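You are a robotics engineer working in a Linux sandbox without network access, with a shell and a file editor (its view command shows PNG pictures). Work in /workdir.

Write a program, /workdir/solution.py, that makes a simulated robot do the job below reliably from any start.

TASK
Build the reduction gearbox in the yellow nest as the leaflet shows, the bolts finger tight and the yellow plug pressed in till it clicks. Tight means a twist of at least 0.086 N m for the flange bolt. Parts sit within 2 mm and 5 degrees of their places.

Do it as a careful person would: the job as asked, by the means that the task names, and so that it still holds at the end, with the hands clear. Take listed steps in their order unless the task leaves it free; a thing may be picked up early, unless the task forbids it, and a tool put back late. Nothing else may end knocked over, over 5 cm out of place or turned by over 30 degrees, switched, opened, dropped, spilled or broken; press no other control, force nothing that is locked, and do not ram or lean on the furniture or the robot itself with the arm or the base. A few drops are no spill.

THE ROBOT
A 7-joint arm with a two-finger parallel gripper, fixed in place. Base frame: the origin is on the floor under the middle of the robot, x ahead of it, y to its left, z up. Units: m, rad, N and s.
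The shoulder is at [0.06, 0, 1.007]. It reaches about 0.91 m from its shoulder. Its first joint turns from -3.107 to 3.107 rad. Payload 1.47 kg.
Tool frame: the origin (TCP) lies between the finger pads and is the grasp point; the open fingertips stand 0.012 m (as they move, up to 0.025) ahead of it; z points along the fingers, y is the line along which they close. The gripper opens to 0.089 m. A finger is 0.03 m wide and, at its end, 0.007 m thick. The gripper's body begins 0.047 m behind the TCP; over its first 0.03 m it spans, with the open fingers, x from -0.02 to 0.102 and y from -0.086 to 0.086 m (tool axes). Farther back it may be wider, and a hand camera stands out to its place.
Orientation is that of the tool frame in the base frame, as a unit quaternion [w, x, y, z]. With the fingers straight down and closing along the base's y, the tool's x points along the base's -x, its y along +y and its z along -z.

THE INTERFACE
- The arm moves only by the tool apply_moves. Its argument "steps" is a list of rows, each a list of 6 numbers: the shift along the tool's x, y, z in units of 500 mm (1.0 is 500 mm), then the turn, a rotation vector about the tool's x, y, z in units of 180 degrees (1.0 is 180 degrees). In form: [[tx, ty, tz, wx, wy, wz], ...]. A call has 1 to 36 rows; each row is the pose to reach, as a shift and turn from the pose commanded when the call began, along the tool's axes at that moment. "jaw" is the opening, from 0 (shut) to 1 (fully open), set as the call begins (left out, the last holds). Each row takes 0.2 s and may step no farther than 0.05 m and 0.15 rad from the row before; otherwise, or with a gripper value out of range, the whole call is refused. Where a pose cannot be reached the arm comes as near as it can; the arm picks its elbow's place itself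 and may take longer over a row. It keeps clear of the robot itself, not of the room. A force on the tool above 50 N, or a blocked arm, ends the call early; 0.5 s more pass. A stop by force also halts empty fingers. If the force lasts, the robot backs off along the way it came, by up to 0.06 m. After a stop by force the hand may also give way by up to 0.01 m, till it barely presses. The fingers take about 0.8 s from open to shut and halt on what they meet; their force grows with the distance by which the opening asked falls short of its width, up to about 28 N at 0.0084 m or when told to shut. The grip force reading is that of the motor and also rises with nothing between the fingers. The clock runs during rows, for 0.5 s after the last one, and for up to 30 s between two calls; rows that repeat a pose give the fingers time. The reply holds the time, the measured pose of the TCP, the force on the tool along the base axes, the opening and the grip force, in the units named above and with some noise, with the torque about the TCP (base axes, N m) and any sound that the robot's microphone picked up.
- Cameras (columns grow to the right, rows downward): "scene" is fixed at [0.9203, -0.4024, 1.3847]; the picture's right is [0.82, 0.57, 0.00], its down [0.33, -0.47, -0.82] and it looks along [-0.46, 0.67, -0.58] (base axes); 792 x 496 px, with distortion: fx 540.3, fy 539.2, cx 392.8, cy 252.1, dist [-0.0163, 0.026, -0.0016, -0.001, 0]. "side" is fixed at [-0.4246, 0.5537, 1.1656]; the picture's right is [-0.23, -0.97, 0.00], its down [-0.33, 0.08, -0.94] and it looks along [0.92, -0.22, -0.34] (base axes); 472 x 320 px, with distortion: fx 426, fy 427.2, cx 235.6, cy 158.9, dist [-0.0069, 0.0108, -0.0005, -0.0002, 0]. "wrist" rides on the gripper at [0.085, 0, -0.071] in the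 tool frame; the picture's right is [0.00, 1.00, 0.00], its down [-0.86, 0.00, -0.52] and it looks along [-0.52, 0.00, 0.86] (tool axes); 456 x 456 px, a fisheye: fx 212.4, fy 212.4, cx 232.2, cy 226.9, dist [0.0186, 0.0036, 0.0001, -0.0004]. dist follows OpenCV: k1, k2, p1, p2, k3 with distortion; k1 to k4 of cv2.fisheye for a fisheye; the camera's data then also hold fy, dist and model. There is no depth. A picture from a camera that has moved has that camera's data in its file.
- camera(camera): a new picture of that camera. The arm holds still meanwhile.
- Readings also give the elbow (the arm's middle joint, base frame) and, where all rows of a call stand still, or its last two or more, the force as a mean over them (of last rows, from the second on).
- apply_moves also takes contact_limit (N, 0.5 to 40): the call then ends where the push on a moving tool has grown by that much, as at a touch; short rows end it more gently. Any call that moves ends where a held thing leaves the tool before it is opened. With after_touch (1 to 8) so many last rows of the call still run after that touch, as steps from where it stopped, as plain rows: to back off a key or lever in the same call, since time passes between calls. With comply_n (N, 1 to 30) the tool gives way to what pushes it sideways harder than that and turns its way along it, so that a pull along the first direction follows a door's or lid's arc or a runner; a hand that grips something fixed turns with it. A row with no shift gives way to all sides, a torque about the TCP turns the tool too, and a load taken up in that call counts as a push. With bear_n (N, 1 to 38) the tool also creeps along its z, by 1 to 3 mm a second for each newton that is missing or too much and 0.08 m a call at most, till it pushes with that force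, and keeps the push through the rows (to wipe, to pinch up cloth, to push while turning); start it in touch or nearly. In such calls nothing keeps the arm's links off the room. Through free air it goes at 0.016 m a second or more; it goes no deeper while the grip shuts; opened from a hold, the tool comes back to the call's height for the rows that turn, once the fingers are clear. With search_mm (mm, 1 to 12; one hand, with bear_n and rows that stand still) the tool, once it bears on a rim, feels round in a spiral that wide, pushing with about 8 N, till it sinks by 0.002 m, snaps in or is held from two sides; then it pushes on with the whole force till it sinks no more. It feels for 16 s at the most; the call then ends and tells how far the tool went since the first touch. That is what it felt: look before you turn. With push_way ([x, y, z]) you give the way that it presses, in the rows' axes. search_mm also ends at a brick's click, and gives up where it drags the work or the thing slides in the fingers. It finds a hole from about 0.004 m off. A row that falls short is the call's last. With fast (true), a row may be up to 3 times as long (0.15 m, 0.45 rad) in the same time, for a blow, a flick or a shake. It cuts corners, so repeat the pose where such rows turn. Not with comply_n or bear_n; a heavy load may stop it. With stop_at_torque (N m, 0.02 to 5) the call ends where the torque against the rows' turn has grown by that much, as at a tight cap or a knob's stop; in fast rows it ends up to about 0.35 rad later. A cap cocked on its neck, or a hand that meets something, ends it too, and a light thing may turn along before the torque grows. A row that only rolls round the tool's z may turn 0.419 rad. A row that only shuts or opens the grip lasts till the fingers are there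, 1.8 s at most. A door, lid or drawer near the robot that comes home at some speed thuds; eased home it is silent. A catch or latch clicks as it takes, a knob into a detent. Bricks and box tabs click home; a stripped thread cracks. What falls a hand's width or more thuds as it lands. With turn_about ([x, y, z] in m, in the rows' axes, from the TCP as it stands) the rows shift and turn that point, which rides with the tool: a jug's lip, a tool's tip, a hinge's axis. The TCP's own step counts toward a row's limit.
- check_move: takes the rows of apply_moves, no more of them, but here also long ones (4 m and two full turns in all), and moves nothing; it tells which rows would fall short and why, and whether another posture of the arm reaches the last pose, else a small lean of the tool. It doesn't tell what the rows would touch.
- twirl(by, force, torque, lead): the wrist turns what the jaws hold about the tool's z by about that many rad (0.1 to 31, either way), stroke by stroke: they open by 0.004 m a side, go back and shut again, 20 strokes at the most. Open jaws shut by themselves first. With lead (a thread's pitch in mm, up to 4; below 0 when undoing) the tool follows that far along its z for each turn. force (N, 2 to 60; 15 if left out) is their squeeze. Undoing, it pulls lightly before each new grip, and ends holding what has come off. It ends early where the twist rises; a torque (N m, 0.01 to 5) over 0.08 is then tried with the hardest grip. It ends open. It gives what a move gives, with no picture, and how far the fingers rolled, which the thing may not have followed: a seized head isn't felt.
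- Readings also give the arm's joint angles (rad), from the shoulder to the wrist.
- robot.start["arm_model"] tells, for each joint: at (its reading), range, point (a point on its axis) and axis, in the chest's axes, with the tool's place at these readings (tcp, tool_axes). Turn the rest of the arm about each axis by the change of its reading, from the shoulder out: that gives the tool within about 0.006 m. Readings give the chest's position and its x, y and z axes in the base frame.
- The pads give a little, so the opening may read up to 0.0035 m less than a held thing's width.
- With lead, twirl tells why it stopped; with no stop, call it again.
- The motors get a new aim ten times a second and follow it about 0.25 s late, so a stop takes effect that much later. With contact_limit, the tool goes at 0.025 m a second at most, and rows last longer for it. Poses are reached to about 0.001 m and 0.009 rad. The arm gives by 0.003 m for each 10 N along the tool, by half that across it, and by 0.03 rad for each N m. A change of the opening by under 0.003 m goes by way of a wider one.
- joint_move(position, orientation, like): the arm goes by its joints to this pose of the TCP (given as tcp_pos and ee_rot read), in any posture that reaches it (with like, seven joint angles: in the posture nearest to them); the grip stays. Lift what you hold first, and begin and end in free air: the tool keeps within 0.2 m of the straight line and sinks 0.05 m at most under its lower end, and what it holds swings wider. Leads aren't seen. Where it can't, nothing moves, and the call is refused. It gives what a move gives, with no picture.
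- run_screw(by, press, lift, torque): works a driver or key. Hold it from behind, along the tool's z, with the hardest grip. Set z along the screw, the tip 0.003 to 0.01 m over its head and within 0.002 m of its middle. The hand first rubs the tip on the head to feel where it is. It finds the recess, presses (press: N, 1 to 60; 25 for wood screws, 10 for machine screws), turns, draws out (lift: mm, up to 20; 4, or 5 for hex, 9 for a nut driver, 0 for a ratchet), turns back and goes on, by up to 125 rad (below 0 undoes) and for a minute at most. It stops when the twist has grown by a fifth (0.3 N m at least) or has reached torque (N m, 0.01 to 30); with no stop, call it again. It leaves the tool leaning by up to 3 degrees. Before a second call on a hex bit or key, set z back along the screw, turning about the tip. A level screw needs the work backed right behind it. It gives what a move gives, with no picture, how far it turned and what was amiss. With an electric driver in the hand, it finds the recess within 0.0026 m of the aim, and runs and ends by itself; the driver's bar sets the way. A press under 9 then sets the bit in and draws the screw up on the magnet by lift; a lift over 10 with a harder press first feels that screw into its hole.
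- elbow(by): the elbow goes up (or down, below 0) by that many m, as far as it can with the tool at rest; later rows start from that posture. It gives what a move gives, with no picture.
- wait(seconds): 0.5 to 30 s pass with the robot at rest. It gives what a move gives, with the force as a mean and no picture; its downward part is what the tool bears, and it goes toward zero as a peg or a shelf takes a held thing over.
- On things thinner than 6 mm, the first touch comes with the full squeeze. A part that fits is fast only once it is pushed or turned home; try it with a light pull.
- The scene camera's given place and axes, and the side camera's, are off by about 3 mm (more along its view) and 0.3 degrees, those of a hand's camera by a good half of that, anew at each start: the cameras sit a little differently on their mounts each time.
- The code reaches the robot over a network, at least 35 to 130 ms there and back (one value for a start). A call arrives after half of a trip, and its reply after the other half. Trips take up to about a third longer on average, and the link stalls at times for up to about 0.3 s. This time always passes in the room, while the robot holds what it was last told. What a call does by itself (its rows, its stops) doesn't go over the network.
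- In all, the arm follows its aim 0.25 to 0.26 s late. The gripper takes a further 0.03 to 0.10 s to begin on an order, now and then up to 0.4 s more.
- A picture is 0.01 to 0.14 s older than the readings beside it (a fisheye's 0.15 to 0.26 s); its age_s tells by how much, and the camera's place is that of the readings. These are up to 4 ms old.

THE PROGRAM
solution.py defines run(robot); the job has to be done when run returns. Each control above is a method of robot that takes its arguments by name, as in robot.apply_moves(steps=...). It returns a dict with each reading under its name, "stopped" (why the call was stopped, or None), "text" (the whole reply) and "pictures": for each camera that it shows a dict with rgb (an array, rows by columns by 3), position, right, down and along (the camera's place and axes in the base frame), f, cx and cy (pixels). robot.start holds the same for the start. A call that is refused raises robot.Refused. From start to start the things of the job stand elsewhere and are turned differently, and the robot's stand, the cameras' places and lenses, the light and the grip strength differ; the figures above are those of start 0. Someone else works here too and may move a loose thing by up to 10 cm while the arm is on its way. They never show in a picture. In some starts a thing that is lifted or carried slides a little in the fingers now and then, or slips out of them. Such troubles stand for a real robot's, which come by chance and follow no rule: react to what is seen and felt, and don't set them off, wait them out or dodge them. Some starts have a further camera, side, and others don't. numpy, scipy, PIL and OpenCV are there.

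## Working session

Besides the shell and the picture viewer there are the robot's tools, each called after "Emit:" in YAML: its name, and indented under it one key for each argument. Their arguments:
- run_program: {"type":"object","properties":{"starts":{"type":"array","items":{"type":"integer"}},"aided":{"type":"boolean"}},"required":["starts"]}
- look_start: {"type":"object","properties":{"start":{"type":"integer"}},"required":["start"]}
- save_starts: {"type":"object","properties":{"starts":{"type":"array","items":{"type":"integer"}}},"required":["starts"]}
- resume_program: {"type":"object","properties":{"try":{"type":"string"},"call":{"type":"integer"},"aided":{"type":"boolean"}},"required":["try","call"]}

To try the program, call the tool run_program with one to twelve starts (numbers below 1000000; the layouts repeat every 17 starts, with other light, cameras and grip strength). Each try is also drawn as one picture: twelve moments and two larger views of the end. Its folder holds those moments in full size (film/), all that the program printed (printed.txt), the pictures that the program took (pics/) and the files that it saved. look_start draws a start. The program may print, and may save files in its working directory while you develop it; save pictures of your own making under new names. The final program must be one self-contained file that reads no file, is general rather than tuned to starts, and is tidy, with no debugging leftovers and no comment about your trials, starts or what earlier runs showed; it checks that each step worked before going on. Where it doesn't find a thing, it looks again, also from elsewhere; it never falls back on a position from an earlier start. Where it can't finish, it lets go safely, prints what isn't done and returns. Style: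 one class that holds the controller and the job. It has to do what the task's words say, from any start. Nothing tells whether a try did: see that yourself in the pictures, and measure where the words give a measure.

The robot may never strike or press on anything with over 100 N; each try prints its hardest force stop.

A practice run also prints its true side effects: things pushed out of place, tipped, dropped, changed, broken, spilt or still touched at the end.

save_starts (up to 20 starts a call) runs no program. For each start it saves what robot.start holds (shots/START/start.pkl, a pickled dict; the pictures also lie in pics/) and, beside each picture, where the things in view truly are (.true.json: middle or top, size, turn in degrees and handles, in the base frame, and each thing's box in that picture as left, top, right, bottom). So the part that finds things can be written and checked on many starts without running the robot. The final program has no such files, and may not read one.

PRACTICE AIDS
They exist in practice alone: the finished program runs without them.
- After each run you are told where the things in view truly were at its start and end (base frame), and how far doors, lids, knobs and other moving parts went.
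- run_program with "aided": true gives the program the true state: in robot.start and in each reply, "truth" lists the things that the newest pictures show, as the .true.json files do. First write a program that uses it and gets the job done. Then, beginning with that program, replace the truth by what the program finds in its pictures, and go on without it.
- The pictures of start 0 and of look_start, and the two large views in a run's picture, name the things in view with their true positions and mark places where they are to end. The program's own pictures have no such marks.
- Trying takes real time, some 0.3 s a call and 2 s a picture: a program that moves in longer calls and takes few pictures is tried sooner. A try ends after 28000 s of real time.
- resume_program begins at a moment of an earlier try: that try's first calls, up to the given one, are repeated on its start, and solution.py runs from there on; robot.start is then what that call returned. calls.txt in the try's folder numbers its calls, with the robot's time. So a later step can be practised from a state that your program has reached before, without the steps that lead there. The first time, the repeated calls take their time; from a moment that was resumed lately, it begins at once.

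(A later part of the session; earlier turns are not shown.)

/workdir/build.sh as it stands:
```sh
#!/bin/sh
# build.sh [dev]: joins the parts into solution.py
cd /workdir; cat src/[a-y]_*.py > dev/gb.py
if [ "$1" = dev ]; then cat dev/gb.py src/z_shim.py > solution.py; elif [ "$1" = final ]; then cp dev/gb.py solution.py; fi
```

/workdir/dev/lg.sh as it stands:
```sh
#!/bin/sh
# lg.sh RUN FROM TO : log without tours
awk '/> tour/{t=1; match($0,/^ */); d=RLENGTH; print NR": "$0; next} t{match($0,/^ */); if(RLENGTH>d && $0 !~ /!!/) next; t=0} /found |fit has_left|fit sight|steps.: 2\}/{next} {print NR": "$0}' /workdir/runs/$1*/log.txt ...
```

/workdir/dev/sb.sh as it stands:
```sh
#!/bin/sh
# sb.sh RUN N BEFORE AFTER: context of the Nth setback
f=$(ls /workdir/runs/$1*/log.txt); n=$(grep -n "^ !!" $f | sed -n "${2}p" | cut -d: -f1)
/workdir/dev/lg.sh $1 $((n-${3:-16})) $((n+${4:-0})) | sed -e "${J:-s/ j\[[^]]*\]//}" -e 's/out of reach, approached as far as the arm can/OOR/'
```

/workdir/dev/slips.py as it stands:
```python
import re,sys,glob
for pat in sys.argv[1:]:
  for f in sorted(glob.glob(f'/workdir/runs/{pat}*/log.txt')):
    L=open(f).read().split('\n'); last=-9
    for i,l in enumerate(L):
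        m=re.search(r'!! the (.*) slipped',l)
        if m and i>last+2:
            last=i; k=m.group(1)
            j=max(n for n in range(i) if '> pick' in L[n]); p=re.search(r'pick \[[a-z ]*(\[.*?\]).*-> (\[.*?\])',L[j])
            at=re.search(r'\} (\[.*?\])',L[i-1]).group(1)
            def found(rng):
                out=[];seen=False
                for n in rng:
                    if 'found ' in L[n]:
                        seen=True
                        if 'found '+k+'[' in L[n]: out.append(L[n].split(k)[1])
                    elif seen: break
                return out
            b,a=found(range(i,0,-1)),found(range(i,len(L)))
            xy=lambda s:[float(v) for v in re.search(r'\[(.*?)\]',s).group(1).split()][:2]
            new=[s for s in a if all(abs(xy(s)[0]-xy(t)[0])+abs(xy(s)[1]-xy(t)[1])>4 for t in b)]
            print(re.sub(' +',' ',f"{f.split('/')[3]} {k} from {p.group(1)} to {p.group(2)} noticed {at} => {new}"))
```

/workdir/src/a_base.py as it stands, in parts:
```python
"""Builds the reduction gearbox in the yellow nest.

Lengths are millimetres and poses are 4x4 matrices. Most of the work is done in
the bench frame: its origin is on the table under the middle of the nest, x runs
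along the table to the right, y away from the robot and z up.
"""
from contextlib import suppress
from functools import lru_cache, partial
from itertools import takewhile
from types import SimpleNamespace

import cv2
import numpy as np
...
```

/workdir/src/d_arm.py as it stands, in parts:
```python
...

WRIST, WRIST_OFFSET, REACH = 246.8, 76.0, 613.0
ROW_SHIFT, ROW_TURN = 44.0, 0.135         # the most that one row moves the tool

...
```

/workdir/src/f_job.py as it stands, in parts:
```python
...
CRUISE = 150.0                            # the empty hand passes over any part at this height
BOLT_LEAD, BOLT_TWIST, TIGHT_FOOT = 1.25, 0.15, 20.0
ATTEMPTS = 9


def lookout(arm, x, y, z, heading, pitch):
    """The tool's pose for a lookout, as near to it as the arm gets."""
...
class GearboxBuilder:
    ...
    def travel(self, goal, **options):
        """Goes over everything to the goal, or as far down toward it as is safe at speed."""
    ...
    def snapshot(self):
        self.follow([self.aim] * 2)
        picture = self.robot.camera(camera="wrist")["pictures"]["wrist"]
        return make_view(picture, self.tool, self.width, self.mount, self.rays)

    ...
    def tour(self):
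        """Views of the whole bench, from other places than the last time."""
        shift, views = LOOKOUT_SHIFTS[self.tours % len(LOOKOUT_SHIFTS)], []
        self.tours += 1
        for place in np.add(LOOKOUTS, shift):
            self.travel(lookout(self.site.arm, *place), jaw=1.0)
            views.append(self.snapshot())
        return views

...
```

Emit:
run_program:
  starts: [78,80,86,90,91,94,96,100]
  aided: true

```text
start 78: the program ran to its end; ended at 1106 s after 615 calls; force stops 0; side effects: none; picture: runs/024_start78/film.png
truly, at the start (base frame, m): lower reducer case middle [0.189, 0.512, 0.743], turned 47.0 degrees; reducer cover middle [0.244, 0.343, 0.757], turned -35.0 degrees; sealed ball bearing middle [0.399, 0.211, 0.736], turned -148.0 degrees; sealed ball bearing middle [0.349, 0.238, 0.736], turned 158.0 degrees; sealed ball bearing middle [0.691, 0.329, 0.736], turned -6.0 degrees; sealed ball bearing middle [0.521, 0.372, 0.736], turned -154.0 degrees; sealed ball bearing middle [0.685, 0.209, 0.736], turned 114.0 degrees; sealed ball bearing middle [0.587, 0.061, 0.736], turned 142.0 degrees; splined input shaft middle [0.525, 0.163, 0.774], turned -117.0 degrees; short layshaft middle [0.417, 0.183, 0.742], turned -46.0 degrees; plain drive shaft middle [0.611, 0.191, 0.784], turned -45.0 degrees; reducer gear middle [0.233, 0.65, 0.736], turned -159.0 degrees; reducer gear middle [0.092, 0.588, 0.736], turned 139.0 degrees; brass spacer tube middle [0.066, 0.466, 0.739], turned -144.0 degrees; black dowel middle [0.423, 0.256, 0.736], turned 34.0 degrees; black dowel middle [0.619, 0.092, 0.741], turned -125.0 degrees
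truly, at the end (base frame, m): lower reducer case middle [0.374, 0.404, 0.755], turned -45.0 degrees; reducer cover middle [0.375, 0.405, 0.795], turned -45.0 degrees; sealed ball bearing middle [0.374, 0.402, 0.807], turned -75.0 degrees; sealed ball bearing middle [0.4, 0.376, 0.807], turned 157.0 degrees; sealed ball bearing middle [0.347, 0.429, 0.808], turned -138.0 degrees; sealed ball bearing middle [0.4, 0.376, 0.762], turned -20.0 degrees; sealed ball bearing middle [0.347, 0.429, 0.762], turned -130.0 degrees; sealed ball bearing middle [0.374, 0.402, 0.762], turned -86.0 degrees; splined input shaft middle [0.347, 0.429, 0.8], turned -31.0 degrees; short layshaft middle [0.374, 0.403, 0.785], turned -4.0 degrees; plain drive shaft middle [0.4, 0.376, 0.8], turned -15.0 degrees; reducer gear middle [0.4, 0.376, 0.777], turned 176.0 degrees; reducer gear middle [0.374, 0.403, 0.793], turned 168.0 degrees; brass spacer tube middle [0.4, 0.376, 0.792], turned 176.0 degrees; black dowel middle [0.327, 0.398, 0.767], turned 42.0 degrees; black dowel middle [0.415, 0.418, 0.767], turned -25.0 degrees
Setback: the layshaft could not be gripped.
Setback: the bolt slipped out of the fingers.
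The gearbox is built, with its bolts tight and its plug in.
clock 1106 calls 614 pics 90 cpu 154

start 80: the program ran to its end; ended at 1273 s after 717 calls; force stops 0; side effects: none; picture: runs/024_start80/film.png
truly, at the start (base frame, m): lower reducer case middle [0.09, 0.449, 0.743], turned -54.0 degrees; reducer cover middle [0.245, 0.708, 0.757], turned 60.0 degrees; sealed ball bearing middle [0.202, 0.256, 0.736], turned 120.0 degrees; sealed ball bearing middle [0.259, 0.294, 0.736], turned -12.0 degrees; sealed ball bearing middle [0.476, -0.002, 0.736], turned 103.0 degrees; sealed ball bearing middle [0.485, 0.355, 0.736], turned -112.0 degrees; sealed ball bearing middle [0.586, 0.017, 0.736], turned 12.0 degrees; sealed ball bearing middle [0.499, 0.075, 0.736], turned 100.0 degrees; splined input shaft middle [0.166, 0.324, 0.774], turned 119.0 degrees; short layshaft middle [0.299, 0.25, 0.742], turned 68.0 degrees; plain drive shaft middle [0.576, 0.155, 0.784], turned -45.0 degrees; reducer gear middle [-0.055, 0.526, 0.736], turned -103.0 degrees; reducer gear middle [0.157, 0.591, 0.736], turned -4.0 degrees; brass spacer tube middle [0.297, 0.219, 0.739], turned -142.0 degrees; black dowel middle [0.414, 0.447, 0.741], turned 34.0 degrees; black dowel middle [0.313, 0.119, 0.741], turned -78.0 degrees
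truly, at the end (base frame, m): lower reducer case middle [0.34, 0.368, 0.755], turned -45.0 degrees; reducer cover middle [0.34, 0.369, 0.795], turned -45.0 degrees; sealed ball bearing middle [0.366, 0.34, 0.807], turned 160.0 degrees; sealed ball bearing middle [0.339, 0.367, 0.807], turned 64.0 degrees; sealed ball bearing middle [0.339, 0.367, 0.762], turned -117.0 degrees; sealed ball bearing middle [0.313, 0.393, 0.808], turned 4.0 degrees; sealed ball bearing middle [0.365, 0.34, 0.762], turned 60.0 degrees; sealed ball bearing middle [0.312, 0.393, 0.762], turned -134.0 degrees; splined input shaft middle [0.312, 0.393, 0.8], turned 154.0 degrees; short layshaft middle [0.339, 0.367, 0.785], turned 143.0 degrees; plain drive shaft middle [0.366, 0.34, 0.8], turned -9.0 degrees; reducer gear middle [0.339, 0.367, 0.793], turned -88.0 degrees; reducer gear middle [0.366, 0.34, 0.777], turned -32.0 degrees; brass spacer tube middle [0.366, 0.34, 0.792], turned 160.0 degrees; black dowel middle [0.292, 0.362, 0.767], turned -152.0 degrees; black dowel middle [0.38, 0.382, 0.767], turned -60.0 degrees
Setback: the bearing could not be gripped.
Setback: the bearing slipped out of the fingers.
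Setback: the bearing slipped out of the fingers.
Setback: the bearing slipped out of the fingers.
Setback: the dowel slipped out of the fingers.
The gearbox is built, with its bolts tight and its plug in.
clock 1273 calls 716 pics 119 cpu 236

start 86: the program ran to its end; ended at 1051 s after 588 calls; force stops 0; side effects: none; picture: runs/024_start86/film.png
truly, at the start (base frame, m): lower reducer case middle [0.17, 0.419, 0.743], turned 94.0 degrees; reducer cover middle [0.238, 0.601, 0.757], turned -52.0 degrees; sealed ball bearing middle [0.413, 0.205, 0.736], turned -10.0 degrees; sealed ball bearing middle [0.408, 0.13, 0.736], turned 82.0 degrees; sealed ball bearing middle [0.555, 0.028, 0.736], turned -58.0 degrees; sealed ball bearing middle [0.265, 0.32, 0.736], turned -59.0 degrees; sealed ball bearing middle [0.344, 0.23, 0.736], turned -75.0 degrees; sealed ball bearing middle [0.505, 0.402, 0.736], turned 4.0 degrees; splined input shaft middle [0.377, 0.309, 0.786], turned 31.0 degrees; short layshaft middle [0.46, 0.107, 0.759], turned -84.0 degrees; plain drive shaft middle [0.611, 0.191, 0.784], turned -45.0 degrees; reducer gear middle [0.084, 0.57, 0.736], turned -10.0 degrees; reducer gear middle [0.204, 0.774, 0.736], turned -154.0 degrees; brass spacer tube middle [0.306, 0.514, 0.739], turned 133.0 degrees; black dowel middle [0.37, 0.398, 0.753], turned -166.0 degrees; black dowel middle [0.494, 0.061, 0.741], turned -144.0 degrees
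truly, at the end (base frame, m): lower reducer case middle [0.374, 0.404, 0.755], turned -46.0 degrees; reducer cover middle [0.374, 0.405, 0.795], turned -46.0 degrees; sealed ball bearing middle [0.399, 0.375, 0.807], turned 53.0 degrees; sealed ball bearing middle [0.347, 0.429, 0.762], turned -162.0 degrees; sealed ball bearing middle [0.399, 0.375, 0.762], turned 67.0 degrees; sealed ball bearing middle [0.373, 0.402, 0.807], turned 5.0 degrees; sealed ball bearing middle [0.373, 0.402, 0.762], turned 20.0 degrees; sealed ball bearing middle [0.347, 0.429, 0.808], turned 112.0 degrees; splined input shaft middle [0.347, 0.429, 0.8], turned 89.0 degrees; short layshaft middle [0.373, 0.402, 0.785], turned 25.0 degrees; plain drive shaft middle [0.399, 0.375, 0.8], turned -16.0 degrees; reducer gear middle [0.399, 0.375, 0.777], turned -51.0 degrees; reducer gear middle [0.373, 0.402, 0.793], turned -86.0 degrees; brass spacer tube middle [0.399, 0.375, 0.792], turned 47.0 degrees; black dowel middle [0.414, 0.417, 0.767], turned 168.0 degrees; black dowel middle [0.326, 0.398, 0.767], turned 77.0 degrees
Setback: the gear slipped out of the fingers.
Setback: a dowel does not sit right.
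The gearbox is built, with its bolts tight and its plug in.
clock 1051 calls 587 pics 87 cpu 125

start 90: the program ran to its end; ended at 741 s after 433 calls; force stops 0; side effects: none; picture: runs/024_start90/film.png
truly, at the start (base frame, m): lower reducer case middle [0.131, 0.497, 0.743], turned -41.0 degrees; reducer cover middle [0.216, 0.597, 0.757], turned -45.0 degrees; sealed ball bearing middle [0.211, 0.358, 0.736], turned 105.0 degrees; sealed ball bearing middle [0.266, 0.33, 0.736], turned 96.0 degrees; sealed ball bearing middle [0.566, 0.325, 0.736], turned -70.0 degrees; sealed ball bearing middle [0.572, 0.041, 0.736], turned -12.0 degrees; sealed ball bearing middle [0.47, 0.122, 0.736], turned 130.0 degrees; sealed ball bearing middle [0.351, 0.205, 0.736], turned -20.0 degrees; splined input shaft middle [0.322, 0.404, 0.786], turned 175.0 degrees; short layshaft middle [0.465, 0.459, 0.759], turned 61.0 degrees; plain drive shaft middle [0.611, 0.191, 0.784], turned -45.0 degrees; reducer gear middle [0.022, 0.576, 0.736], turned 131.0 degrees; reducer gear middle [0.092, 0.662, 0.736], turned -177.0 degrees; brass spacer tube middle [0.409, 0.131, 0.739], turned -135.0 degrees; black dowel middle [0.432, 0.392, 0.753], turned 92.0 degrees; black dowel middle [0.686, 0.233, 0.741], turned 120.0 degrees
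truly, at the end (base frame, m): lower reducer case middle [0.374, 0.404, 0.755], turned -45.0 degrees; reducer cover middle [0.374, 0.405, 0.795], turned -45.0 degrees; sealed ball bearing middle [0.374, 0.402, 0.762], turned 177.0 degrees; sealed ball bearing middle [0.4, 0.376, 0.807], turned 129.0 degrees; sealed ball bearing middle [0.4, 0.376, 0.762], turned 31.0 degrees; sealed ball bearing middle [0.347, 0.429, 0.762], turned 120.0 degrees; sealed ball bearing middle [0.347, 0.429, 0.808], turned -112.0 degrees; sealed ball bearing middle [0.374, 0.403, 0.807], turned 77.0 degrees; splined input shaft middle [0.348, 0.429, 0.8], turned -134.0 degrees; short layshaft middle [0.374, 0.402, 0.785], turned 96.0 degrees; plain drive shaft middle [0.4, 0.376, 0.8], turned -14.0 degrees; reducer gear middle [0.4, 0.376, 0.777], turned 87.0 degrees; reducer gear middle [0.374, 0.403, 0.793], turned -166.0 degrees; brass spacer tube middle [0.4, 0.376, 0.792], turned -150.0 degrees; black dowel middle [0.327, 0.398, 0.767], turned -71.0 degrees; black dowel middle [0.415, 0.418, 0.767], turned 143.0 degrees
The gearbox is built, with its bolts tight and its plug in.
clock 741 calls 430 pics 56 cpu 83

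start 91: the program ran to its end; ended at 788 s after 470 calls; force stops 0; side effects: none; picture: runs/024_start91/film.png
truly, at the start (base frame, m): lower reducer case middle [0.091, 0.415, 0.743], turned -58.0 degrees; reducer cover middle [0.173, 0.525, 0.757], turned -48.0 degrees; sealed ball bearing middle [0.253, 0.254, 0.736], turned 57.0 degrees; sealed ball bearing middle [0.539, -0.043, 0.736], turned -99.0 degrees; sealed ball bearing middle [0.482, 0.063, 0.736], turned 160.0 degrees; sealed ball bearing middle [0.533, 0.313, 0.736], turned 43.0 degrees; sealed ball bearing middle [0.447, 0.023, 0.736], turned -78.0 degrees; sealed ball bearing middle [0.699, 0.044, 0.736], turned 102.0 degrees; splined input shaft middle [0.546, 0.024, 0.774], turned 7.0 degrees; short layshaft middle [0.471, 0.318, 0.771], turned -43.0 degrees; plain drive shaft middle [0.611, 0.12, 0.784], turned -45.0 degrees; reducer gear middle [-0.005, 0.541, 0.736], turned -26.0 degrees; reducer gear middle [0.067, 0.613, 0.736], turned 117.0 degrees; brass spacer tube middle [0.351, 0.158, 0.739], turned -114.0 degrees; black dowel middle [0.387, 0.18, 0.741], turned 147.0 degrees; black dowel middle [0.459, 0.104, 0.741], turned 133.0 degrees
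truly, at the end (base frame, m): lower reducer case middle [0.375, 0.333, 0.755], turned -45.0 degrees; reducer cover middle [0.375, 0.334, 0.795], turned -45.0 degrees; sealed ball bearing middle [0.401, 0.305, 0.762], turned -43.0 degrees; sealed ball bearing middle [0.401, 0.305, 0.807], turned -98.0 degrees; sealed ball bearing middle [0.375, 0.331, 0.807], turned -75.0 degrees; sealed ball bearing middle [0.348, 0.358, 0.808], turned -162.0 degrees; sealed ball bearing middle [0.374, 0.331, 0.762], turned 52.0 degrees; sealed ball bearing middle [0.348, 0.358, 0.762], turned -127.0 degrees; splined input shaft middle [0.348, 0.358, 0.8], turned 106.0 degrees; short layshaft middle [0.374, 0.331, 0.785], turned 47.0 degrees; plain drive shaft middle [0.401, 0.305, 0.8], turned -16.0 degrees; reducer gear middle [0.374, 0.331, 0.793], turned -7.0 degrees; reducer gear middle [0.401, 0.305, 0.777], turned 67.0 degrees; brass spacer tube middle [0.401, 0.305, 0.792], turned -104.0 degrees; black dowel middle [0.328, 0.327, 0.767], turned 158.0 degrees; black dowel middle [0.415, 0.347, 0.767], turned 162.0 degrees
Setback: the bearing could not be gripped.
The gearbox is built, with its bolts tight and its plug in.
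clock 788 calls 469 pics 67 cpu 98

start 94: the program ran to its end; ended at 840 s after 473 calls; force stops 0; side effects: none; picture: runs/024_start94/film.png
truly, at the start (base frame, m): lower reducer case middle [0.472, 0.465, 0.743], turned -177.0 degrees; reducer cover middle [0.511, 0.314, 0.757], turned -91.0 degrees; sealed ball bearing middle [0.592, -0.179, 0.736], turned 116.0 degrees; sealed ball bearing middle [0.544, 0.193, 0.736], turned -158.0 degrees; sealed ball bearing middle [0.635, -0.282, 0.736], turned 57.0 degrees; sealed ball bearing middle [0.326, -0.293, 0.736], turned -111.0 degrees; sealed ball bearing middle [0.406, -0.321, 0.736], turned 41.0 degrees; sealed ball bearing middle [0.351, -0.14, 0.736], turned 5.0 degrees; splined input shaft middle [0.526, 0.107, 0.786], turned -171.0 degrees; short layshaft middle [0.372, -0.239, 0.759], turned -37.0 degrees; plain drive shaft middle [0.517, -0.247, 0.784], turned -90.0 degrees; reducer gear middle [0.386, 0.236, 0.736], turned 85.0 degrees; reducer gear middle [0.605, 0.379, 0.736], turned 6.0 degrees; brass spacer tube middle [0.399, 0.032, 0.739], turned 139.0 degrees; black dowel middle [0.325, -0.25, 0.741], turned 8.0 degrees; black dowel middle [0.404, -0.029, 0.741], turned -121.0 degrees
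truly, at the end (base frame, m): lower reducer case middle [0.501, 0.07, 0.755], turned -90.0 degrees; reducer cover middle [0.501, 0.07, 0.795], turned -90.0 degrees; sealed ball bearing middle [0.499, 0.107, 0.762], turned -133.0 degrees; sealed ball bearing middle [0.499, 0.107, 0.808], turned 158.0 degrees; sealed ball bearing middle [0.499, 0.069, 0.807], turned -157.0 degrees; sealed ball bearing middle [0.499, 0.032, 0.762], turned 38.0 degrees; sealed ball bearing middle [0.499, 0.069, 0.762], turned 176.0 degrees; sealed ball bearing middle [0.499, 0.032, 0.807], turned 124.0 degrees; splined input shaft middle [0.499, 0.106, 0.8], turned -131.0 degrees; short layshaft middle [0.499, 0.069, 0.785], turned 84.0 degrees; plain drive shaft middle [0.499, 0.032, 0.8], turned -54.0 degrees; reducer gear middle [0.499, 0.069, 0.793], turned 121.0 degrees; reducer gear middle [0.499, 0.031, 0.777], turned -22.0 degrees; brass spacer tube middle [0.499, 0.031, 0.792], turned 125.0 degrees; black dowel middle [0.463, 0.099, 0.767], turned -140.0 degrees; black dowel middle [0.539, 0.051, 0.767], turned -115.0 degrees
Setback: the bearing could not be gripped.
The gearbox is built, with its bolts tight and its plug in.
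clock 840 calls 472 pics 67 cpu 118

start 96: the program ran to its end; ended at 691 s after 395 calls; force stops 0; side effects: none; picture: runs/024_start96/film.png
truly, at the start (base frame, m): lower reducer case middle [0.382, 0.419, 0.743], turned -87.0 degrees; reducer cover middle [0.53, 0.367, 0.757], turned 176.0 degrees; sealed ball bearing middle [0.315, -0.092, 0.736], turned 155.0 degrees; sealed ball bearing middle [0.584, 0.192, 0.736], turned -92.0 degrees; sealed ball bearing middle [0.671, -0.099, 0.736], turned -103.0 degrees; sealed ball bearing middle [0.409, 0.261, 0.736], turned -28.0 degrees; sealed ball bearing middle [0.365, 0.094, 0.736], turned -41.0 degrees; sealed ball bearing middle [0.601, -0.119, 0.736], turned 12.0 degrees; splined input shaft middle [0.702, -0.171, 0.774], turned 142.0 degrees; short layshaft middle [0.373, -0.109, 0.759], turned -166.0 degrees; plain drive shaft middle [0.517, -0.147, 0.784], turned -90.0 degrees; reducer gear middle [0.627, 0.511, 0.736], turned 108.0 degrees; reducer gear middle [0.529, 0.508, 0.736], turned 27.0 degrees; brass spacer tube middle [0.328, 0.304, 0.739], turned -120.0 degrees; black dowel middle [0.549, -0.103, 0.741], turned -161.0 degrees; black dowel middle [0.367, -0.189, 0.741], turned -131.0 degrees
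truly, at the end (base frame, m): lower reducer case middle [0.5, 0.171, 0.755], turned -89.0 degrees; reducer cover middle [0.5, 0.171, 0.795], turned -90.0 degrees; sealed ball bearing middle [0.498, 0.133, 0.762], turned -61.0 degrees; sealed ball bearing middle [0.498, 0.207, 0.808], turned -40.0 degrees; sealed ball bearing middle [0.498, 0.133, 0.807], turned 23.0 degrees; sealed ball bearing middle [0.498, 0.17, 0.807], turned 55.0 degrees; sealed ball bearing middle [0.497, 0.208, 0.762], turned 36.0 degrees; sealed ball bearing middle [0.498, 0.17, 0.762], turned 143.0 degrees; splined input shaft middle [0.497, 0.207, 0.8], turned -142.0 degrees; short layshaft middle [0.498, 0.17, 0.785], turned -65.0 degrees; plain drive shaft middle [0.498, 0.133, 0.8], turned -56.0 degrees; reducer gear middle [0.498, 0.17, 0.793], turned 134.0 degrees; reducer gear middle [0.498, 0.133, 0.777], turned -3.0 degrees; brass spacer tube middle [0.498, 0.133, 0.792], turned -155.0 degrees; black dowel middle [0.462, 0.2, 0.767], turned 61.0 degrees; flange bolt middle [0.469, 0.102, 0.803], turned -16.0 degrees
The gearbox is built, with its bolts tight and its plug in.
clock 691 calls 394 pics 52 cpu 91

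start 100: the program ran to its end; ended at 972 s after 536 calls; force stops 0; side effects: none; picture: runs/024_start100/film.png
truly, at the start (base frame, m): lower reducer case middle [0.094, 0.483, 0.743], turned 137.0 degrees; reducer cover middle [0.225, 0.782, 0.757], turned -61.0 degrees; sealed ball bearing middle [0.2, 0.525, 0.736], turned -30.0 degrees; sealed ball bearing middle [0.378, 0.159, 0.736], turned 59.0 degrees; sealed ball bearing middle [0.365, 0.29, 0.736], turned 111.0 degrees; sealed ball bearing middle [0.263, 0.272, 0.736], turned -177.0 degrees; sealed ball bearing middle [0.516, 0.316, 0.736], turned -11.0 degrees; sealed ball bearing middle [0.546, 0.04, 0.736], turned -113.0 degrees; splined input shaft middle [0.583, 0.057, 0.742], turned 50.0 degrees; short layshaft middle [0.279, 0.395, 0.771], turned -126.0 degrees; plain drive shaft middle [0.54, 0.191, 0.784], turned -45.0 degrees; reducer gear middle [0.106, 0.693, 0.736], turned -165.0 degrees; reducer gear middle [-0.007, 0.667, 0.736], turned -78.0 degrees; brass spacer tube middle [0.3, 0.218, 0.739], turned 70.0 degrees; black dowel middle [0.496, 0.082, 0.741], turned 114.0 degrees; black dowel middle [0.337, 0.51, 0.736], turned 145.0 degrees
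truly, at the end (base frame, m): lower reducer case middle [0.304, 0.403, 0.755], turned -45.0 degrees; reducer cover middle [0.304, 0.404, 0.795], turned -46.0 degrees; sealed ball bearing middle [0.303, 0.401, 0.762], turned 38.0 degrees; sealed ball bearing middle [0.277, 0.428, 0.762], turned 170.0 degrees; sealed ball bearing middle [0.277, 0.428, 0.808], turned -113.0 degrees; sealed ball bearing middle [0.303, 0.401, 0.807], turned -83.0 degrees; sealed ball bearing middle [0.329, 0.374, 0.762], turned 112.0 degrees; sealed ball bearing middle [0.33, 0.374, 0.807], turned -23.0 degrees; splined input shaft middle [0.277, 0.428, 0.8], turned 53.0 degrees; short layshaft middle [0.303, 0.401, 0.785], turned -62.0 degrees; plain drive shaft middle [0.329, 0.374, 0.8], turned -10.0 degrees; reducer gear middle [0.303, 0.401, 0.793], turned -130.0 degrees; reducer gear middle [0.33, 0.375, 0.777], turned -118.0 degrees; brass spacer tube middle [0.33, 0.374, 0.792], turned 84.0 degrees; black dowel middle [0.344, 0.416, 0.767], turned 150.0 degrees; black dowel middle [0.257, 0.397, 0.767], turned -139.0 degrees
Setback: the bearing could not be gripped.
The gearbox is built, with its bolts tight and its plug in.
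clock 972 calls 535 pics 75 cpu 146
```

```bash
cd /workdir; python3 dev/slips.py 024 | cut -c1-200; W=165 dev/sb.sh 024_start86 2 42 14 | grep -v "^[0-9]*: pic\|jump" 
```

```text
024_start78 bolt from [ 73.5 -88. 0. ] to [ 67.6 -29.8 126.1] noticed [ 71.3 -80.3 176.4] => ['[ -3.4 -159.5 3.8] tilt86 c1.00 e0.40 a1661']
024_start80 bearing from [422.4 -71.2 0. ] to [38.1 -0.7 58.7] noticed [375.6 -61.5 70.6] => ['[395.5 -66.3 0. ] tilt0 c1.13 e0.47 a1197']
024_start80 bearing from [395.5 -66.3 0. ] to [38.1 -0.7 58.7] noticed [394.3 -66.9 70.8] => ['[396.9 -88.8 0. ] tilt0 c1.24 e0.45 a1457']
024_start80 bearing from [396.9 -88.8 0. ] to [38.1 -0.7 58.7] noticed [228.4 -47.5 72.1] => ['[ 277. -112. 0.] tilt0 c1.11 e0.46 a1420']
024_start80 dowel from [ -3.3 111.1 0. ] to [-30.2 -35.1 64.8] noticed [-19. 28.3 160.2] => ['[-10.8 69.8 12. ] tilt0 c1.04 e0.58 a258']
024_start86 gear from [-382. 142.7 0. ] to [-0.9 -0.4 87.7] noticed [-101. 44. 101.7] => ['[-261. 105.4 0. ] tilt0 c1.00 e0.50 a4750']
024_start86 dowel from [ 325.5 -155. 0. ] to [17.6 42.7 64.8] noticed [ 18.6 40. 153.3] => ['[140.1 -23.2 6. ] tilt90 c0.88 e0.42 a648']
609: . 679 {steps: 11, cl: 5.0} [-44.3 -4.5 99.1] h-140 lean0 err[0.7 0.7 1.3] w27.9 F[ 0.9 -1.8 3.4] 
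610: . 680 {steps: 4, bear_n: 8} [-44.5 -4.1 99.2] h-140 lean0 err w27.9 F[ 0.4 -4. 7.2] 
611: = -0.09
612: > let_go
613: . 682 {steps: 1, jaw: 0.39} [-44.3 -4.4 99.2] h-140 lean0 err[ 0.1 -0.3 0. ] w35.1 F[-0.8 0.8 0.1] 
614: . 683 {steps: 5} [-44.1 -5.3 164.9] h-140 lean0 err[ 0.4 -1.2 -4.3] w35.1 F[-0.6 -0.4 0.3] 
615: > check_seated an upper bearing [bearing[92.4 93.4 0. ] tilt0 c1.23 e0.44 a1487 w28 tool [ 89.4 101.7 27.3] h110 lean0 -> [-44.5 -6. 99.3] h-140 lean0 worth 15.
618: fit measure_case case[-0.6 -0.3 12. ] tilt0 c0.00 e0.61 a0
619: case [-0.6 -0.3 12. ] -0.16 true-seen [-0.9 2.5 0. ] last bearing [-0.1 0.9 0.3]
620: fit check_seated bearing[-37.9 0.9 72. ] tilt0 c0.00 e0.40 a0
621: > fit_part a dowel
622: > pick [dowel[ 325.5 -155. 0. ] tilt0 c1.17 e0.61 a488 w11 tool [ 327.3 -152.5 38.8] h-125 lean0 -> [17.6 42.7 64.8] h-90 lean0 worth 15.1]
623: . 690 {steps: 15, jaw: 0.24} [ 329.3 -151.2 93.7] h-125 lean0 err[ 2.1 1.3 -5.1] w20.6 F[-0.7 -0.7 0. ] 
628: sight dowel[ 325.5 -155. 0. ] tilt0 c1.17 e0.61 a488 => dowel[ 325.9 -154.5 0. ] tilt0 true-seen [ 0.2 -0.7 0.4]
630: . 693 {steps: 1} [ 327.9 -151.7 98.9] h-125 lean0 err[0.3 0.4 0.1] w20.6 F[-0.1 -0.5 0.7] 
631: . 697 {steps: 14, cl: 5.0} [ 327.8 -151.7 38.4] h-125 lean0 err[ 0.2 0.4 -0.4] w20.6 F[ 0.4 0.3 -1. ] 
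632: . 698 {steps: 1, jaw: 0.0} [ 327.8 -151.7 38.6] h-125 lean0 err[ 0.2 0.4 -0.2] w11.9 F[0.1 0.1 0.5] 
633: > insert a dowel [18. 40. 14.]
634: . 701 {steps: 15} [ 18.6 40. 153.3] h-90 lean0 err[ 1.1 -3.2 30.8] w0.0 F[-0.3 0.4 -1. ] stopped in row 15: the held thing left 
635: !! the dowel slipped out of the fingers
636: . 703 {steps: 1, jaw: 0.2} [ 18.9 40.4 154.3] h-90 lean0 err[0.3 0.4 1. ] w18.0 F[0.1 0.6 0.7] 
637: . 704 {steps: 5} [ 19.3 40.3 222.8] h-90 lean0 err[ 0.6 0.4 -0.5] w18.0 F[-0.2 0.4 0.1] 
638: > check_seated a dowel [dowel[ 325.5 -155. 0. ] tilt0 c1.17 e0.61 a488 w11 tool [ 327.5 -152.2 38.6] h-125 lean0 -> [17.6 43.1 64.6] h-90 lean0 worth 15.1] Fals
641: fit measure_case case[-0.5 -0.3 12. ] tilt0 c0.00 e0.58 a0
642: case [-0.5 -0.3 12. ] -0.12 true-seen [-0.9 2.5 0. ] last dowel [111.1 -62.8 -30.6]
643: fit check_seated dowel[17.5 42.5 26. ] tilt0 c0.00 e0.70 a0
644: > feel_top dowel[17.6 39.7 26. ] tilt0 0 15
645: . 708 {steps: 8, jaw: 0.0} [ 19. 41.8 121.8] h-90 lean0 err[ 1.4 2.1 -0.8] w0.0 F[-1.1 0.8 0.3] 
647: . 714 {steps: 20, cl: 4.0} [17.9 39.7 68.1] h-90 lean0 err[ 0.3 0. -0.1] w0.0 F[-0.2 1.2 -0.3] 
649: = -4.11
650: !! a dowel does not sit right
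651: !! a dowel does not sit right
652: > free_hand
653: . 717 {steps: 4} [ 19.1 39.6 150.2] h-90 lean0 err[ 1.5 -0. 0.2] w0.0 F[-0.6 -0.6 0.2] 
654: > tour
```

```bash
cd /workdir && python3 - <<'E'
p='src/f_job.py'; s=open(p).read()
old="""            self.travel(lookout(self.site.arm, *place), jaw=1.0)
            views.append(self.snapshot())
"""
new="""            with suppress(RuntimeError):                      # a view from short of the lookout serves too
                self.travel(lookout(self.site.arm, *place), jaw=1.0)
            views.append(self.snapshot())
"""
assert old in s; s=s.replace(old,new); open(p,'w').write(s)
E
./build.sh final; python3 - <<'E'
import ast,collections
src=open('/workdir/solution.py').read(); t=ast.parse(src)
loads=collections.Counter(n.id for n in ast.walk(t) if isinstance(n,ast.Name) and isinstance(n.ctx,ast.Load))
attrs=collections.Counter(n.attr for n in ast.walk(t) if isinstance(n,ast.Attribute) and isinstance(n.ctx,ast.Load))
for n in t.body:
    names=[]
    if isinstance(n,(ast.FunctionDef,ast.ClassDef)): names=[n.name]
    elif isinstance(n,ast.Assign): names=[x.id for tg in n.targets for x in ast.walk(tg) if isinstance(x,ast.Name)]
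    elif isinstance(n,(ast.Import,ast.ImportFrom)): names=[a.asname or a.name for a in n.names]
    for k in names:
        if not loads[k]: print('unused',k)
for f in ast.walk(t):
    if isinstance(f,ast.FunctionDef):
        st={n.id for n in ast.walk(f) if isinstance(n,ast.Name) and isinstance(n.ctx,ast.Store)}|{a.arg for a in f.args.args}
        ld={n.id for n in ast.walk(f) if isinstance(n,ast.Name) and isinstance(n.ctx,ast.Load)}
        u=st-ld-{'_','self'}
        if u: print(f.name,u)
    if isinstance(f,ast.ClassDef):
        for m in f.body:
            if isinstance(m,ast.FunctionDef) and not attrs[m.name]: print('method',m.name)
kw={k.arg for n in ast.walk(t) if isinstance(n,ast.Call) and getattr(n.func,'id','')=='SimpleNamespace' for k in n.keywords}
print([k for k in kw if k and not attrs[k]])
E
awk 'length>120{print FILENAME": "FNR}' solution.py; grep -n -B3 -A1 "^# ---" solution.py | grep -v "^--" | cut -c1-60 | head -70
```

```text
unused run
method __init__
[]
17-
18-UP = np.array([0.0, 0.0, 1.0])
19-
20:# -------------------------------------------------------
21-
34-    + [(x, y, PLATE_TOP, 6.5) for x, y in ((177, 19), (24
35-    + [(x, -31, PLATE_TOP, 4.3) for x in (262, 310, 358)]
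36-
37:# -------------------------------------------------------
38-
88-    return NEST_TOP * inside(NEST, x, y) + PLATE_TOP * in
89-
90-
91:# -------------------------------------------------------
92-
112-BODY_BOXES = [(-24, 31, 0, 52, -75, -47), (-38, 38, 0, 5
113-              (74, 111, 0, 15, -101, -66), (38, 74, 0, 7
114-
115:# ------------------------------------------------------
116-
195-    return (sample(view.edges, project(view, points))[..
196-
197-
198:# ------------------------------------------------------
199-
299-    return frame @ turned((x[0], x[1], 0), x[2] / 200), 
300-
301-
302:# ------------------------------------------------------
303-
420-    points = view.pose[:3, 3] + directions[hit] * distan
421-    return rows[hit], columns[hit], points, thing.shape[
422-
423:# ------------------------------------------------------
424-
794-            break
795-    return found
796-
797:# ------------------------------------------------------
798-
873-    return [start @ pose(shift * index / count, turn * i
874-
875-
876:# ------------------------------------------------------
877-
982-    across, end = tools_at(resampled(keys, 1.0)), raised
983-    return line(start, across[0], 16) + across + across[
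984-
985:# ------------------------------------------------------
986-
1012-         *[step("a bolt", "bolt", place, 25.2, 57) for 
1013-         step("the plug", "plug", MIDDLE, 74, 8, force=
1014-
1015:# -----------------------------------------------------
1016-
1243-            return move, False
1244-    return None, False
1245-
1246:# -----------------------------------------------------
1247-
```

```bash
cd /workdir && for f in c_vision d_arm e_planning f_job; do sed -i '1i\\' src/$f.py; done && python3 - <<'E'
p='src/a_base.py'; s=open(p).read()
old=s[:s.index('from contextlib')]
new='''"""Builds the reduction gearbox in the yellow nest.

The wrist camera is taken round the bench, calibrated on the screws and holes of
the fixtures, and the parts are found by matching models of them to its pictures.
Each step of the leaflet is then planned, carried out by feel, and checked by eye
or by touch. After a setback the bench is surveyed anew and the step is repeated.

Lengths are millimetres and poses are 4x4 matrices. Most of the work is done in
the bench frame: its origin is on the table under the middle of the nest, x runs
along the table to the right, y away from the robot and z up.
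"""
'''
s=s.replace(old,new); open(p,'w').write(s)
p='src/d_arm.py'; s=open(p).read()
old="WRIST, WRIST_OFFSET, REACH = 246.8, 76.0, 613.0\n"
new="""WRIST, WRIST_OFFSET = 246.8, 76.0         # the wrist's pitch axis lies this far behind and beside the TCP
REACH = 613.0                             # from the shoulder to that axis
"""
assert old in s; s=s.replace(old,new); open(p,'w').write(s)
p='src/f_job.py'; s=open(p).read()
old="BOLT_LEAD, BOLT_TWIST, TIGHT_FOOT = 1.25, 0.15, 20.0\nATTEMPTS = 9\n"
new="""BOLT_LEAD, BOLT_TWIST = 1.25, 0.15        # mm a turn, and N m
TIGHT_FOOT = 20.0                         # the height of a tight bolt's tip in the case
ATTEMPTS = 9                              # for each step
"""
assert old in s; s=s.replace(old,new); open(p,'w').write(s)
E
./build.sh final; python3 -c "import solution"; grep -n -B3 "^# ---" solution.py | cut -c1-40 | sed -n 24,50p; md5sum solution.py
```

```text
203:# ----------------------------------
--
304-    return frame @ turned((x[0], x[1
305-
306-
307:# ----------------------------------
--
426-    return rows[hit], columns[hit], 
427-
428-
429:# ----------------------------------
--
801-    return found
802-
803-
804:# ----------------------------------
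--
881-    return [start @ pose(shift * ind
882-
883-
884:# ----------------------------------
--
991-    return line(start, across[0], 16
992-
993-
994:# ----------------------------------
--
caa37395593faf74790b861f731a22a8  solution.py
```

Emit:
run_program:
  starts: [109,119,122,126,131,134]

```text
start 109: the program ran to its end; ended at 1310 s after 529 calls; force stops 0; side effects: none; picture: runs/025_start109/film.png
truly, at the start (base frame, m): lower reducer case middle [0.178, 0.499, 0.743], turned -41.0 degrees; reducer cover middle [0.329, 0.578, 0.757], turned -34.0 degrees; sealed ball bearing middle [0.51, 0.479, 0.736], turned 167.0 degrees; sealed ball bearing middle [0.562, 0.431, 0.736], turned -14.0 degrees; sealed ball bearing middle [0.553, 0.043, 0.736], turned 148.0 degrees; sealed ball bearing middle [0.692, 0.271, 0.736], turned -70.0 degrees; sealed ball bearing middle [0.806, 0.308, 0.736], turned -103.0 degrees; sealed ball bearing middle [0.66, 0.063, 0.736], turned -17.0 degrees; splined input shaft middle [0.571, 0.102, 0.774], turned -98.0 degrees; short layshaft middle [0.397, 0.277, 0.759], turned -88.0 degrees; plain drive shaft middle [0.682, 0.191, 0.784], turned -45.0 degrees; reducer gear middle [0.111, 0.631, 0.736], turned -19.0 degrees; reducer gear middle [0.051, 0.562, 0.736], turned -104.0 degrees; brass spacer tube middle [0.199, 0.695, 0.739], turned 99.0 degrees; black dowel middle [0.416, 0.358, 0.753], turned 150.0 degrees; black dowel middle [0.627, 0.355, 0.741], turned 120.0 degrees
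truly, at the end (base frame, m): lower reducer case middle [0.446, 0.403, 0.755], turned -45.0 degrees; reducer cover middle [0.446, 0.404, 0.795], turned -45.0 degrees; sealed ball bearing middle [0.445, 0.402, 0.807], turned -39.0 degrees; sealed ball bearing middle [0.472, 0.375, 0.807], turned -175.0 degrees; sealed ball bearing middle [0.445, 0.401, 0.762], turned -113.0 degrees; sealed ball bearing middle [0.471, 0.375, 0.762], turned -141.0 degrees; sealed ball bearing middle [0.419, 0.428, 0.808], turned -20.0 degrees; splined input shaft middle [0.419, 0.428, 0.8], turned -3.0 degrees; short layshaft middle [0.445, 0.402, 0.785], turned 2.0 degrees; plain drive shaft middle [0.472, 0.375, 0.8], turned -15.0 degrees; reducer gear middle [0.472, 0.375, 0.777], turned -59.0 degrees; reducer gear middle [0.445, 0.402, 0.793], turned -79.0 degrees; brass spacer tube middle [0.472, 0.375, 0.792], turned 65.0 degrees; black dowel middle [0.486, 0.417, 0.767], turned 168.0 degrees; black dowel middle [0.399, 0.397, 0.767], turned -38.0 degrees; flange bolt middle [0.396, 0.451, 0.797], turned -94.0 degrees
Setback: the dowel could not be gripped.
The gearbox is built, with its bolts tight and its plug in.

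start 119: the program ran to its end; ended at 1193 s after 466 calls; force stops 0; side effects: none; picture: runs/025_start119/film.png
truly, at the start (base frame, m): lower reducer case middle [0.308, 0.446, 0.743], turned -51.0 degrees; reducer cover middle [0.47, 0.515, 0.757], turned -133.0 degrees; sealed ball bearing middle [0.664, 0.051, 0.736], turned -94.0 degrees; sealed ball bearing middle [0.433, 0.327, 0.736], turned -47.0 degrees; sealed ball bearing middle [0.46, 0.194, 0.736], turned 135.0 degrees; sealed ball bearing middle [0.697, 0.335, 0.736], turned -40.0 degrees; sealed ball bearing middle [0.55, 0.218, 0.736], turned -82.0 degrees; sealed ball bearing middle [0.592, 0.14, 0.736], turned -161.0 degrees; splined input shaft middle [0.529, 0.369, 0.786], turned -107.0 degrees; short layshaft middle [0.731, 0.011, 0.759], turned -51.0 degrees; plain drive shaft middle [0.788, 0.155, 0.784], turned -45.0 degrees; reducer gear middle [0.232, 0.575, 0.736], turned 27.0 degrees; reducer gear middle [0.349, 0.687, 0.736], turned -135.0 degrees; brass spacer tube middle [0.387, 0.592, 0.739], turned 121.0 degrees; black dowel middle [0.67, 0.366, 0.741], turned -121.0 degrees; black dowel middle [0.798, 0.223, 0.741], turned -2.0 degrees
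truly, at the end (base frame, m): lower reducer case middle [0.551, 0.368, 0.755], turned -45.0 degrees; reducer cover middle [0.552, 0.369, 0.795], turned -45.0 degrees; sealed ball bearing middle [0.524, 0.393, 0.762], turned -144.0 degrees; sealed ball bearing middle [0.551, 0.366, 0.807], turned -136.0 degrees; sealed ball bearing middle [0.578, 0.34, 0.807], turned 106.0 degrees; sealed ball bearing middle [0.524, 0.393, 0.808], turned 74.0 degrees; sealed ball bearing middle [0.577, 0.34, 0.762], turned -157.0 degrees; sealed ball bearing middle [0.551, 0.366, 0.762], turned 139.0 degrees; splined input shaft middle [0.524, 0.393, 0.8], turned -163.0 degrees; short layshaft middle [0.551, 0.366, 0.785], turned -101.0 degrees; plain drive shaft middle [0.578, 0.34, 0.8], turned -21.0 degrees; reducer gear middle [0.578, 0.34, 0.777], turned -14.0 degrees; reducer gear middle [0.551, 0.366, 0.793], turned -91.0 degrees; brass spacer tube middle [0.578, 0.34, 0.792], turned 95.0 degrees; black dowel middle [0.592, 0.382, 0.767], turned -116.0 degrees; black dowel middle [0.504, 0.362, 0.767], turned -42.0 degrees
The gearbox is built, with its bolts tight and its plug in.

start 122: the program ran to its end; ended at 1338 s after 528 calls; force stops 0; side effects: none; picture: runs/025_start122/film.png
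truly, at the start (base frame, m): lower reducer case middle [0.159, 0.568, 0.743], turned -49.0 degrees; reducer cover middle [0.27, 0.719, 0.757], turned -48.0 degrees; sealed ball bearing middle [0.368, 0.368, 0.736], turned 138.0 degrees; sealed ball bearing middle [0.68, 0.389, 0.736], turned 133.0 degrees; sealed ball bearing middle [0.225, 0.461, 0.736], turned -95.0 degrees; sealed ball bearing middle [0.405, 0.299, 0.736], turned -30.0 degrees; sealed ball bearing middle [0.491, 0.226, 0.736], turned -114.0 degrees; sealed ball bearing middle [0.569, 0.199, 0.736], turned -9.0 degrees; splined input shaft middle [0.267, 0.603, 0.774], turned -172.0 degrees; short layshaft middle [0.73, 0.308, 0.759], turned 23.0 degrees; plain drive shaft middle [0.646, 0.297, 0.784], turned -45.0 degrees; reducer gear middle [0.13, 0.767, 0.736], turned -59.0 degrees; reducer gear middle [0.028, 0.665, 0.736], turned -141.0 degrees; brass spacer tube middle [0.305, 0.417, 0.739], turned 52.0 degrees; black dowel middle [0.468, 0.593, 0.741], turned -123.0 degrees; black dowel middle [0.456, 0.497, 0.753], turned 80.0 degrees
truly, at the end (base frame, m): lower reducer case middle [0.411, 0.509, 0.755], turned -45.0 degrees; reducer cover middle [0.411, 0.51, 0.795], turned -45.0 degrees; sealed ball bearing middle [0.383, 0.534, 0.762], turned -136.0 degrees; sealed ball bearing middle [0.383, 0.534, 0.808], turned -148.0 degrees; sealed ball bearing middle [0.41, 0.508, 0.762], turned -30.0 degrees; sealed ball bearing middle [0.436, 0.481, 0.762], turned 71.0 degrees; sealed ball bearing middle [0.437, 0.481, 0.807], turned -50.0 degrees; sealed ball bearing middle [0.41, 0.508, 0.807], turned 82.0 degrees; splined input shaft middle [0.383, 0.534, 0.8], turned -124.0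 degrees; short layshaft middle [0.41, 0.508, 0.785], turned -42.0 degrees; plain drive shaft middle [0.436, 0.481, 0.8], turned -2.0 degrees; reducer gear middle [0.41, 0.508, 0.793], turned -24.0 degrees; reducer gear middle [0.437, 0.482, 0.777], turned -168.0 degrees; brass spacer tube middle [0.436, 0.481, 0.792], turned 41.0 degrees; black dowel middle [0.363, 0.503, 0.767], turned -12.0 degrees; black dowel middle [0.451, 0.523, 0.767], turned 120.0 degrees
Setback: the bearing slipped out of the fingers.
The gearbox is built, with its bolts tight and its plug in.

start 126: the program ran to its end; ended at 1187 s after 464 calls; force stops 0; side effects: none; picture: runs/025_start126/film.png
truly, at the start (base frame, m): lower reducer case middle [0.178, 0.499, 0.743], turned -41.0 degrees; reducer cover middle [0.329, 0.578, 0.757], turned -34.0 degrees; sealed ball bearing middle [0.51, 0.479, 0.736], turned 167.0 degrees; sealed ball bearing middle [0.562, 0.431, 0.736], turned -14.0 degrees; sealed ball bearing middle [0.553, 0.043, 0.736], turned 148.0 degrees; sealed ball bearing middle [0.692, 0.271, 0.736], turned -70.0 degrees; sealed ball bearing middle [0.806, 0.308, 0.736], turned -103.0 degrees; sealed ball bearing middle [0.66, 0.063, 0.736], turned -17.0 degrees; splined input shaft middle [0.571, 0.102, 0.774], turned -98.0 degrees; short layshaft middle [0.397, 0.277, 0.759], turned -88.0 degrees; plain drive shaft middle [0.682, 0.191, 0.784], turned -45.0 degrees; reducer gear middle [0.111, 0.631, 0.736], turned -19.0 degrees; reducer gear middle [0.051, 0.562, 0.736], turned -104.0 degrees; brass spacer tube middle [0.199, 0.695, 0.739], turned 99.0 degrees; black dowel middle [0.416, 0.358, 0.753], turned 150.0 degrees; black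 dowel middle [0.627, 0.355, 0.741], turned 120.0 degrees
truly, at the end (base frame, m): lower reducer case middle [0.445, 0.403, 0.755], turned -45.0 degrees; reducer cover middle [0.445, 0.403, 0.795], turned -46.0 degrees; sealed ball bearing middle [0.444, 0.401, 0.807], turned -38.0 degrees; sealed ball bearing middle [0.47, 0.374, 0.807], turned -179.0 degrees; sealed ball bearing middle [0.444, 0.401, 0.762], turned -113.0 degrees; sealed ball bearing middle [0.47, 0.374, 0.762], turned -142.0 degrees; sealed ball bearing middle [0.418, 0.428, 0.808], turned -23.0 degrees; splined input shaft middle [0.418, 0.428, 0.8], turned -3.0 degrees; short layshaft middle [0.444, 0.402, 0.785], turned -4.0 degrees; plain drive shaft middle [0.47, 0.374, 0.8], turned -16.0 degrees; reducer gear middle [0.47, 0.374, 0.777], turned -59.0 degrees; reducer gear middle [0.444, 0.401, 0.793], turned -80.0 degrees; brass spacer tube middle [0.47, 0.374, 0.792], turned 64.0 degrees; black dowel middle [0.485, 0.416, 0.767], turned 147.0 degrees; black dowel middle [0.397, 0.397, 0.767], turned 160.0 degrees; flange bolt middle [0.395, 0.451, 0.797], turned -57.0 degrees
The gearbox is built, with its bolts tight and its plug in.

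start 131: the program ran to its end; ended at 1188 s after 461 calls; force stops 0; side effects: none; picture: runs/025_start131/film.png
truly, at the start (base frame, m): lower reducer case middle [0.09, 0.449, 0.743], turned -54.0 degrees; reducer cover middle [0.245, 0.708, 0.757], turned 60.0 degrees; sealed ball bearing middle [0.202, 0.256, 0.736], turned 120.0 degrees; sealed ball bearing middle [0.259, 0.294, 0.736], turned -12.0 degrees; sealed ball bearing middle [0.476, -0.002, 0.736], turned 103.0 degrees; sealed ball bearing middle [0.485, 0.355, 0.736], turned -112.0 degrees; sealed ball bearing middle [0.586, 0.017, 0.736], turned 12.0 degrees; sealed ball bearing middle [0.499, 0.075, 0.736], turned 100.0 degrees; splined input shaft middle [0.166, 0.324, 0.774], turned 119.0 degrees; short layshaft middle [0.299, 0.25, 0.742], turned 68.0 degrees; plain drive shaft middle [0.576, 0.155, 0.784], turned -45.0 degrees; reducer gear middle [-0.055, 0.526, 0.736], turned -103.0 degrees; reducer gear middle [0.157, 0.591, 0.736], turned -4.0 degrees; brass spacer tube middle [0.297, 0.219, 0.739], turned -142.0 degrees; black dowel middle [0.414, 0.447, 0.741], turned 34.0 degrees; black dowel middle [0.313, 0.119, 0.741], turned -78.0 degrees
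truly, at the end (base frame, m): lower reducer case middle [0.339, 0.367, 0.755], turned -45.0 degrees; reducer cover middle [0.339, 0.368, 0.795], turned -45.0 degrees; sealed ball bearing middle [0.365, 0.339, 0.762], turned -163.0 degrees; sealed ball bearing middle [0.338, 0.366, 0.807], turned 68.0 degrees; sealed ball bearing middle [0.311, 0.392, 0.762], turned -121.0 degrees; sealed ball bearing middle [0.311, 0.392, 0.808], turned 8.0 degrees; sealed ball bearing middle [0.365, 0.339, 0.807], turned 109.0 degrees; sealed ball bearing middle [0.338, 0.365, 0.762], turned -131.0 degrees; splined input shaft middle [0.311, 0.392, 0.8], turned 158.0 degrees; short layshaft middle [0.338, 0.366, 0.785], turned 136.0 degrees; plain drive shaft middle [0.365, 0.339, 0.8], turned -8.0 degrees; reducer gear middle [0.338, 0.365, 0.793], turned -86.0 degrees; reducer gear middle [0.365, 0.34, 0.777], turned -32.0 degrees; brass spacer tube middle [0.365, 0.339, 0.792], turned -166.0 degrees; black dowel middle [0.292, 0.361, 0.767], turned 147.0 degrees; black dowel middle [0.379, 0.381, 0.767], turned -56.0 degrees
The gearbox is built, with its bolts tight and its plug in.

start 134: the program ran to its end; ended at 1523 s after 644 calls; force stops 0; side effects: none; picture: runs/025_start134/film.png
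truly, at the start (base frame, m): lower reducer case middle [0.094, 0.483, 0.743], turned 137.0 degrees; reducer cover middle [0.225, 0.782, 0.757], turned -61.0 degrees; sealed ball bearing middle [0.2, 0.525, 0.736], turned -30.0 degrees; sealed ball bearing middle [0.378, 0.159, 0.736], turned 59.0 degrees; sealed ball bearing middle [0.365, 0.29, 0.736], turned 111.0 degrees; sealed ball bearing middle [0.263, 0.272, 0.736], turned -177.0 degrees; sealed ball bearing middle [0.516, 0.316, 0.736], turned -11.0 degrees; sealed ball bearing middle [0.546, 0.04, 0.736], turned -113.0 degrees; splined input shaft middle [0.583, 0.057, 0.742], turned 50.0 degrees; short layshaft middle [0.279, 0.395, 0.771], turned -126.0 degrees; plain drive shaft middle [0.54, 0.191, 0.784], turned -45.0 degrees; reducer gear middle [0.106, 0.693, 0.736], turned -165.0 degrees; reducer gear middle [-0.007, 0.667, 0.736], turned -78.0 degrees; brass spacer tube middle [0.3, 0.218, 0.739], turned 70.0 degrees; black dowel middle [0.496, 0.082, 0.741], turned 114.0 degrees; black dowel middle [0.337, 0.51, 0.736], turned 145.0 degrees
truly, at the end (base frame, m): lower reducer case middle [0.303, 0.404, 0.755], turned -45.0 degrees; reducer cover middle [0.303, 0.404, 0.795], turned -45.0 degrees; sealed ball bearing middle [0.276, 0.428, 0.762], turned 32.0 degrees; sealed ball bearing middle [0.302, 0.402, 0.762], turned 173.0 degrees; sealed ball bearing middle [0.276, 0.428, 0.808], turned -112.0 degrees; sealed ball bearing middle [0.302, 0.402, 0.807], turned -82.0 degrees; sealed ball bearing middle [0.329, 0.375, 0.762], turned 113.0 degrees; sealed ball bearing middle [0.329, 0.376, 0.807], turned -22.0 degrees; splined input shaft middle [0.276, 0.428, 0.8], turned 55.0 degrees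; short layshaft middle [0.302, 0.401, 0.785], turned -56.0 degrees; plain drive shaft middle [0.329, 0.376, 0.8], turned -11.0 degrees; reducer gear middle [0.302, 0.401, 0.793], turned -129.0 degrees; reducer gear middle [0.329, 0.376, 0.777], turned -118.0 degrees; brass spacer tube middle [0.329, 0.376, 0.792], turned 85.0 degrees; black dowel middle [0.343, 0.418, 0.767], turned 149.0 degrees; black dowel middle [0.256, 0.397, 0.767], turned 58.0 degrees
Setback: the bearing could not be gripped.
Setback: the cover is not to be seen, or there is no way to take it.
The gearbox is built, with its bolts tight and its plug in.
```

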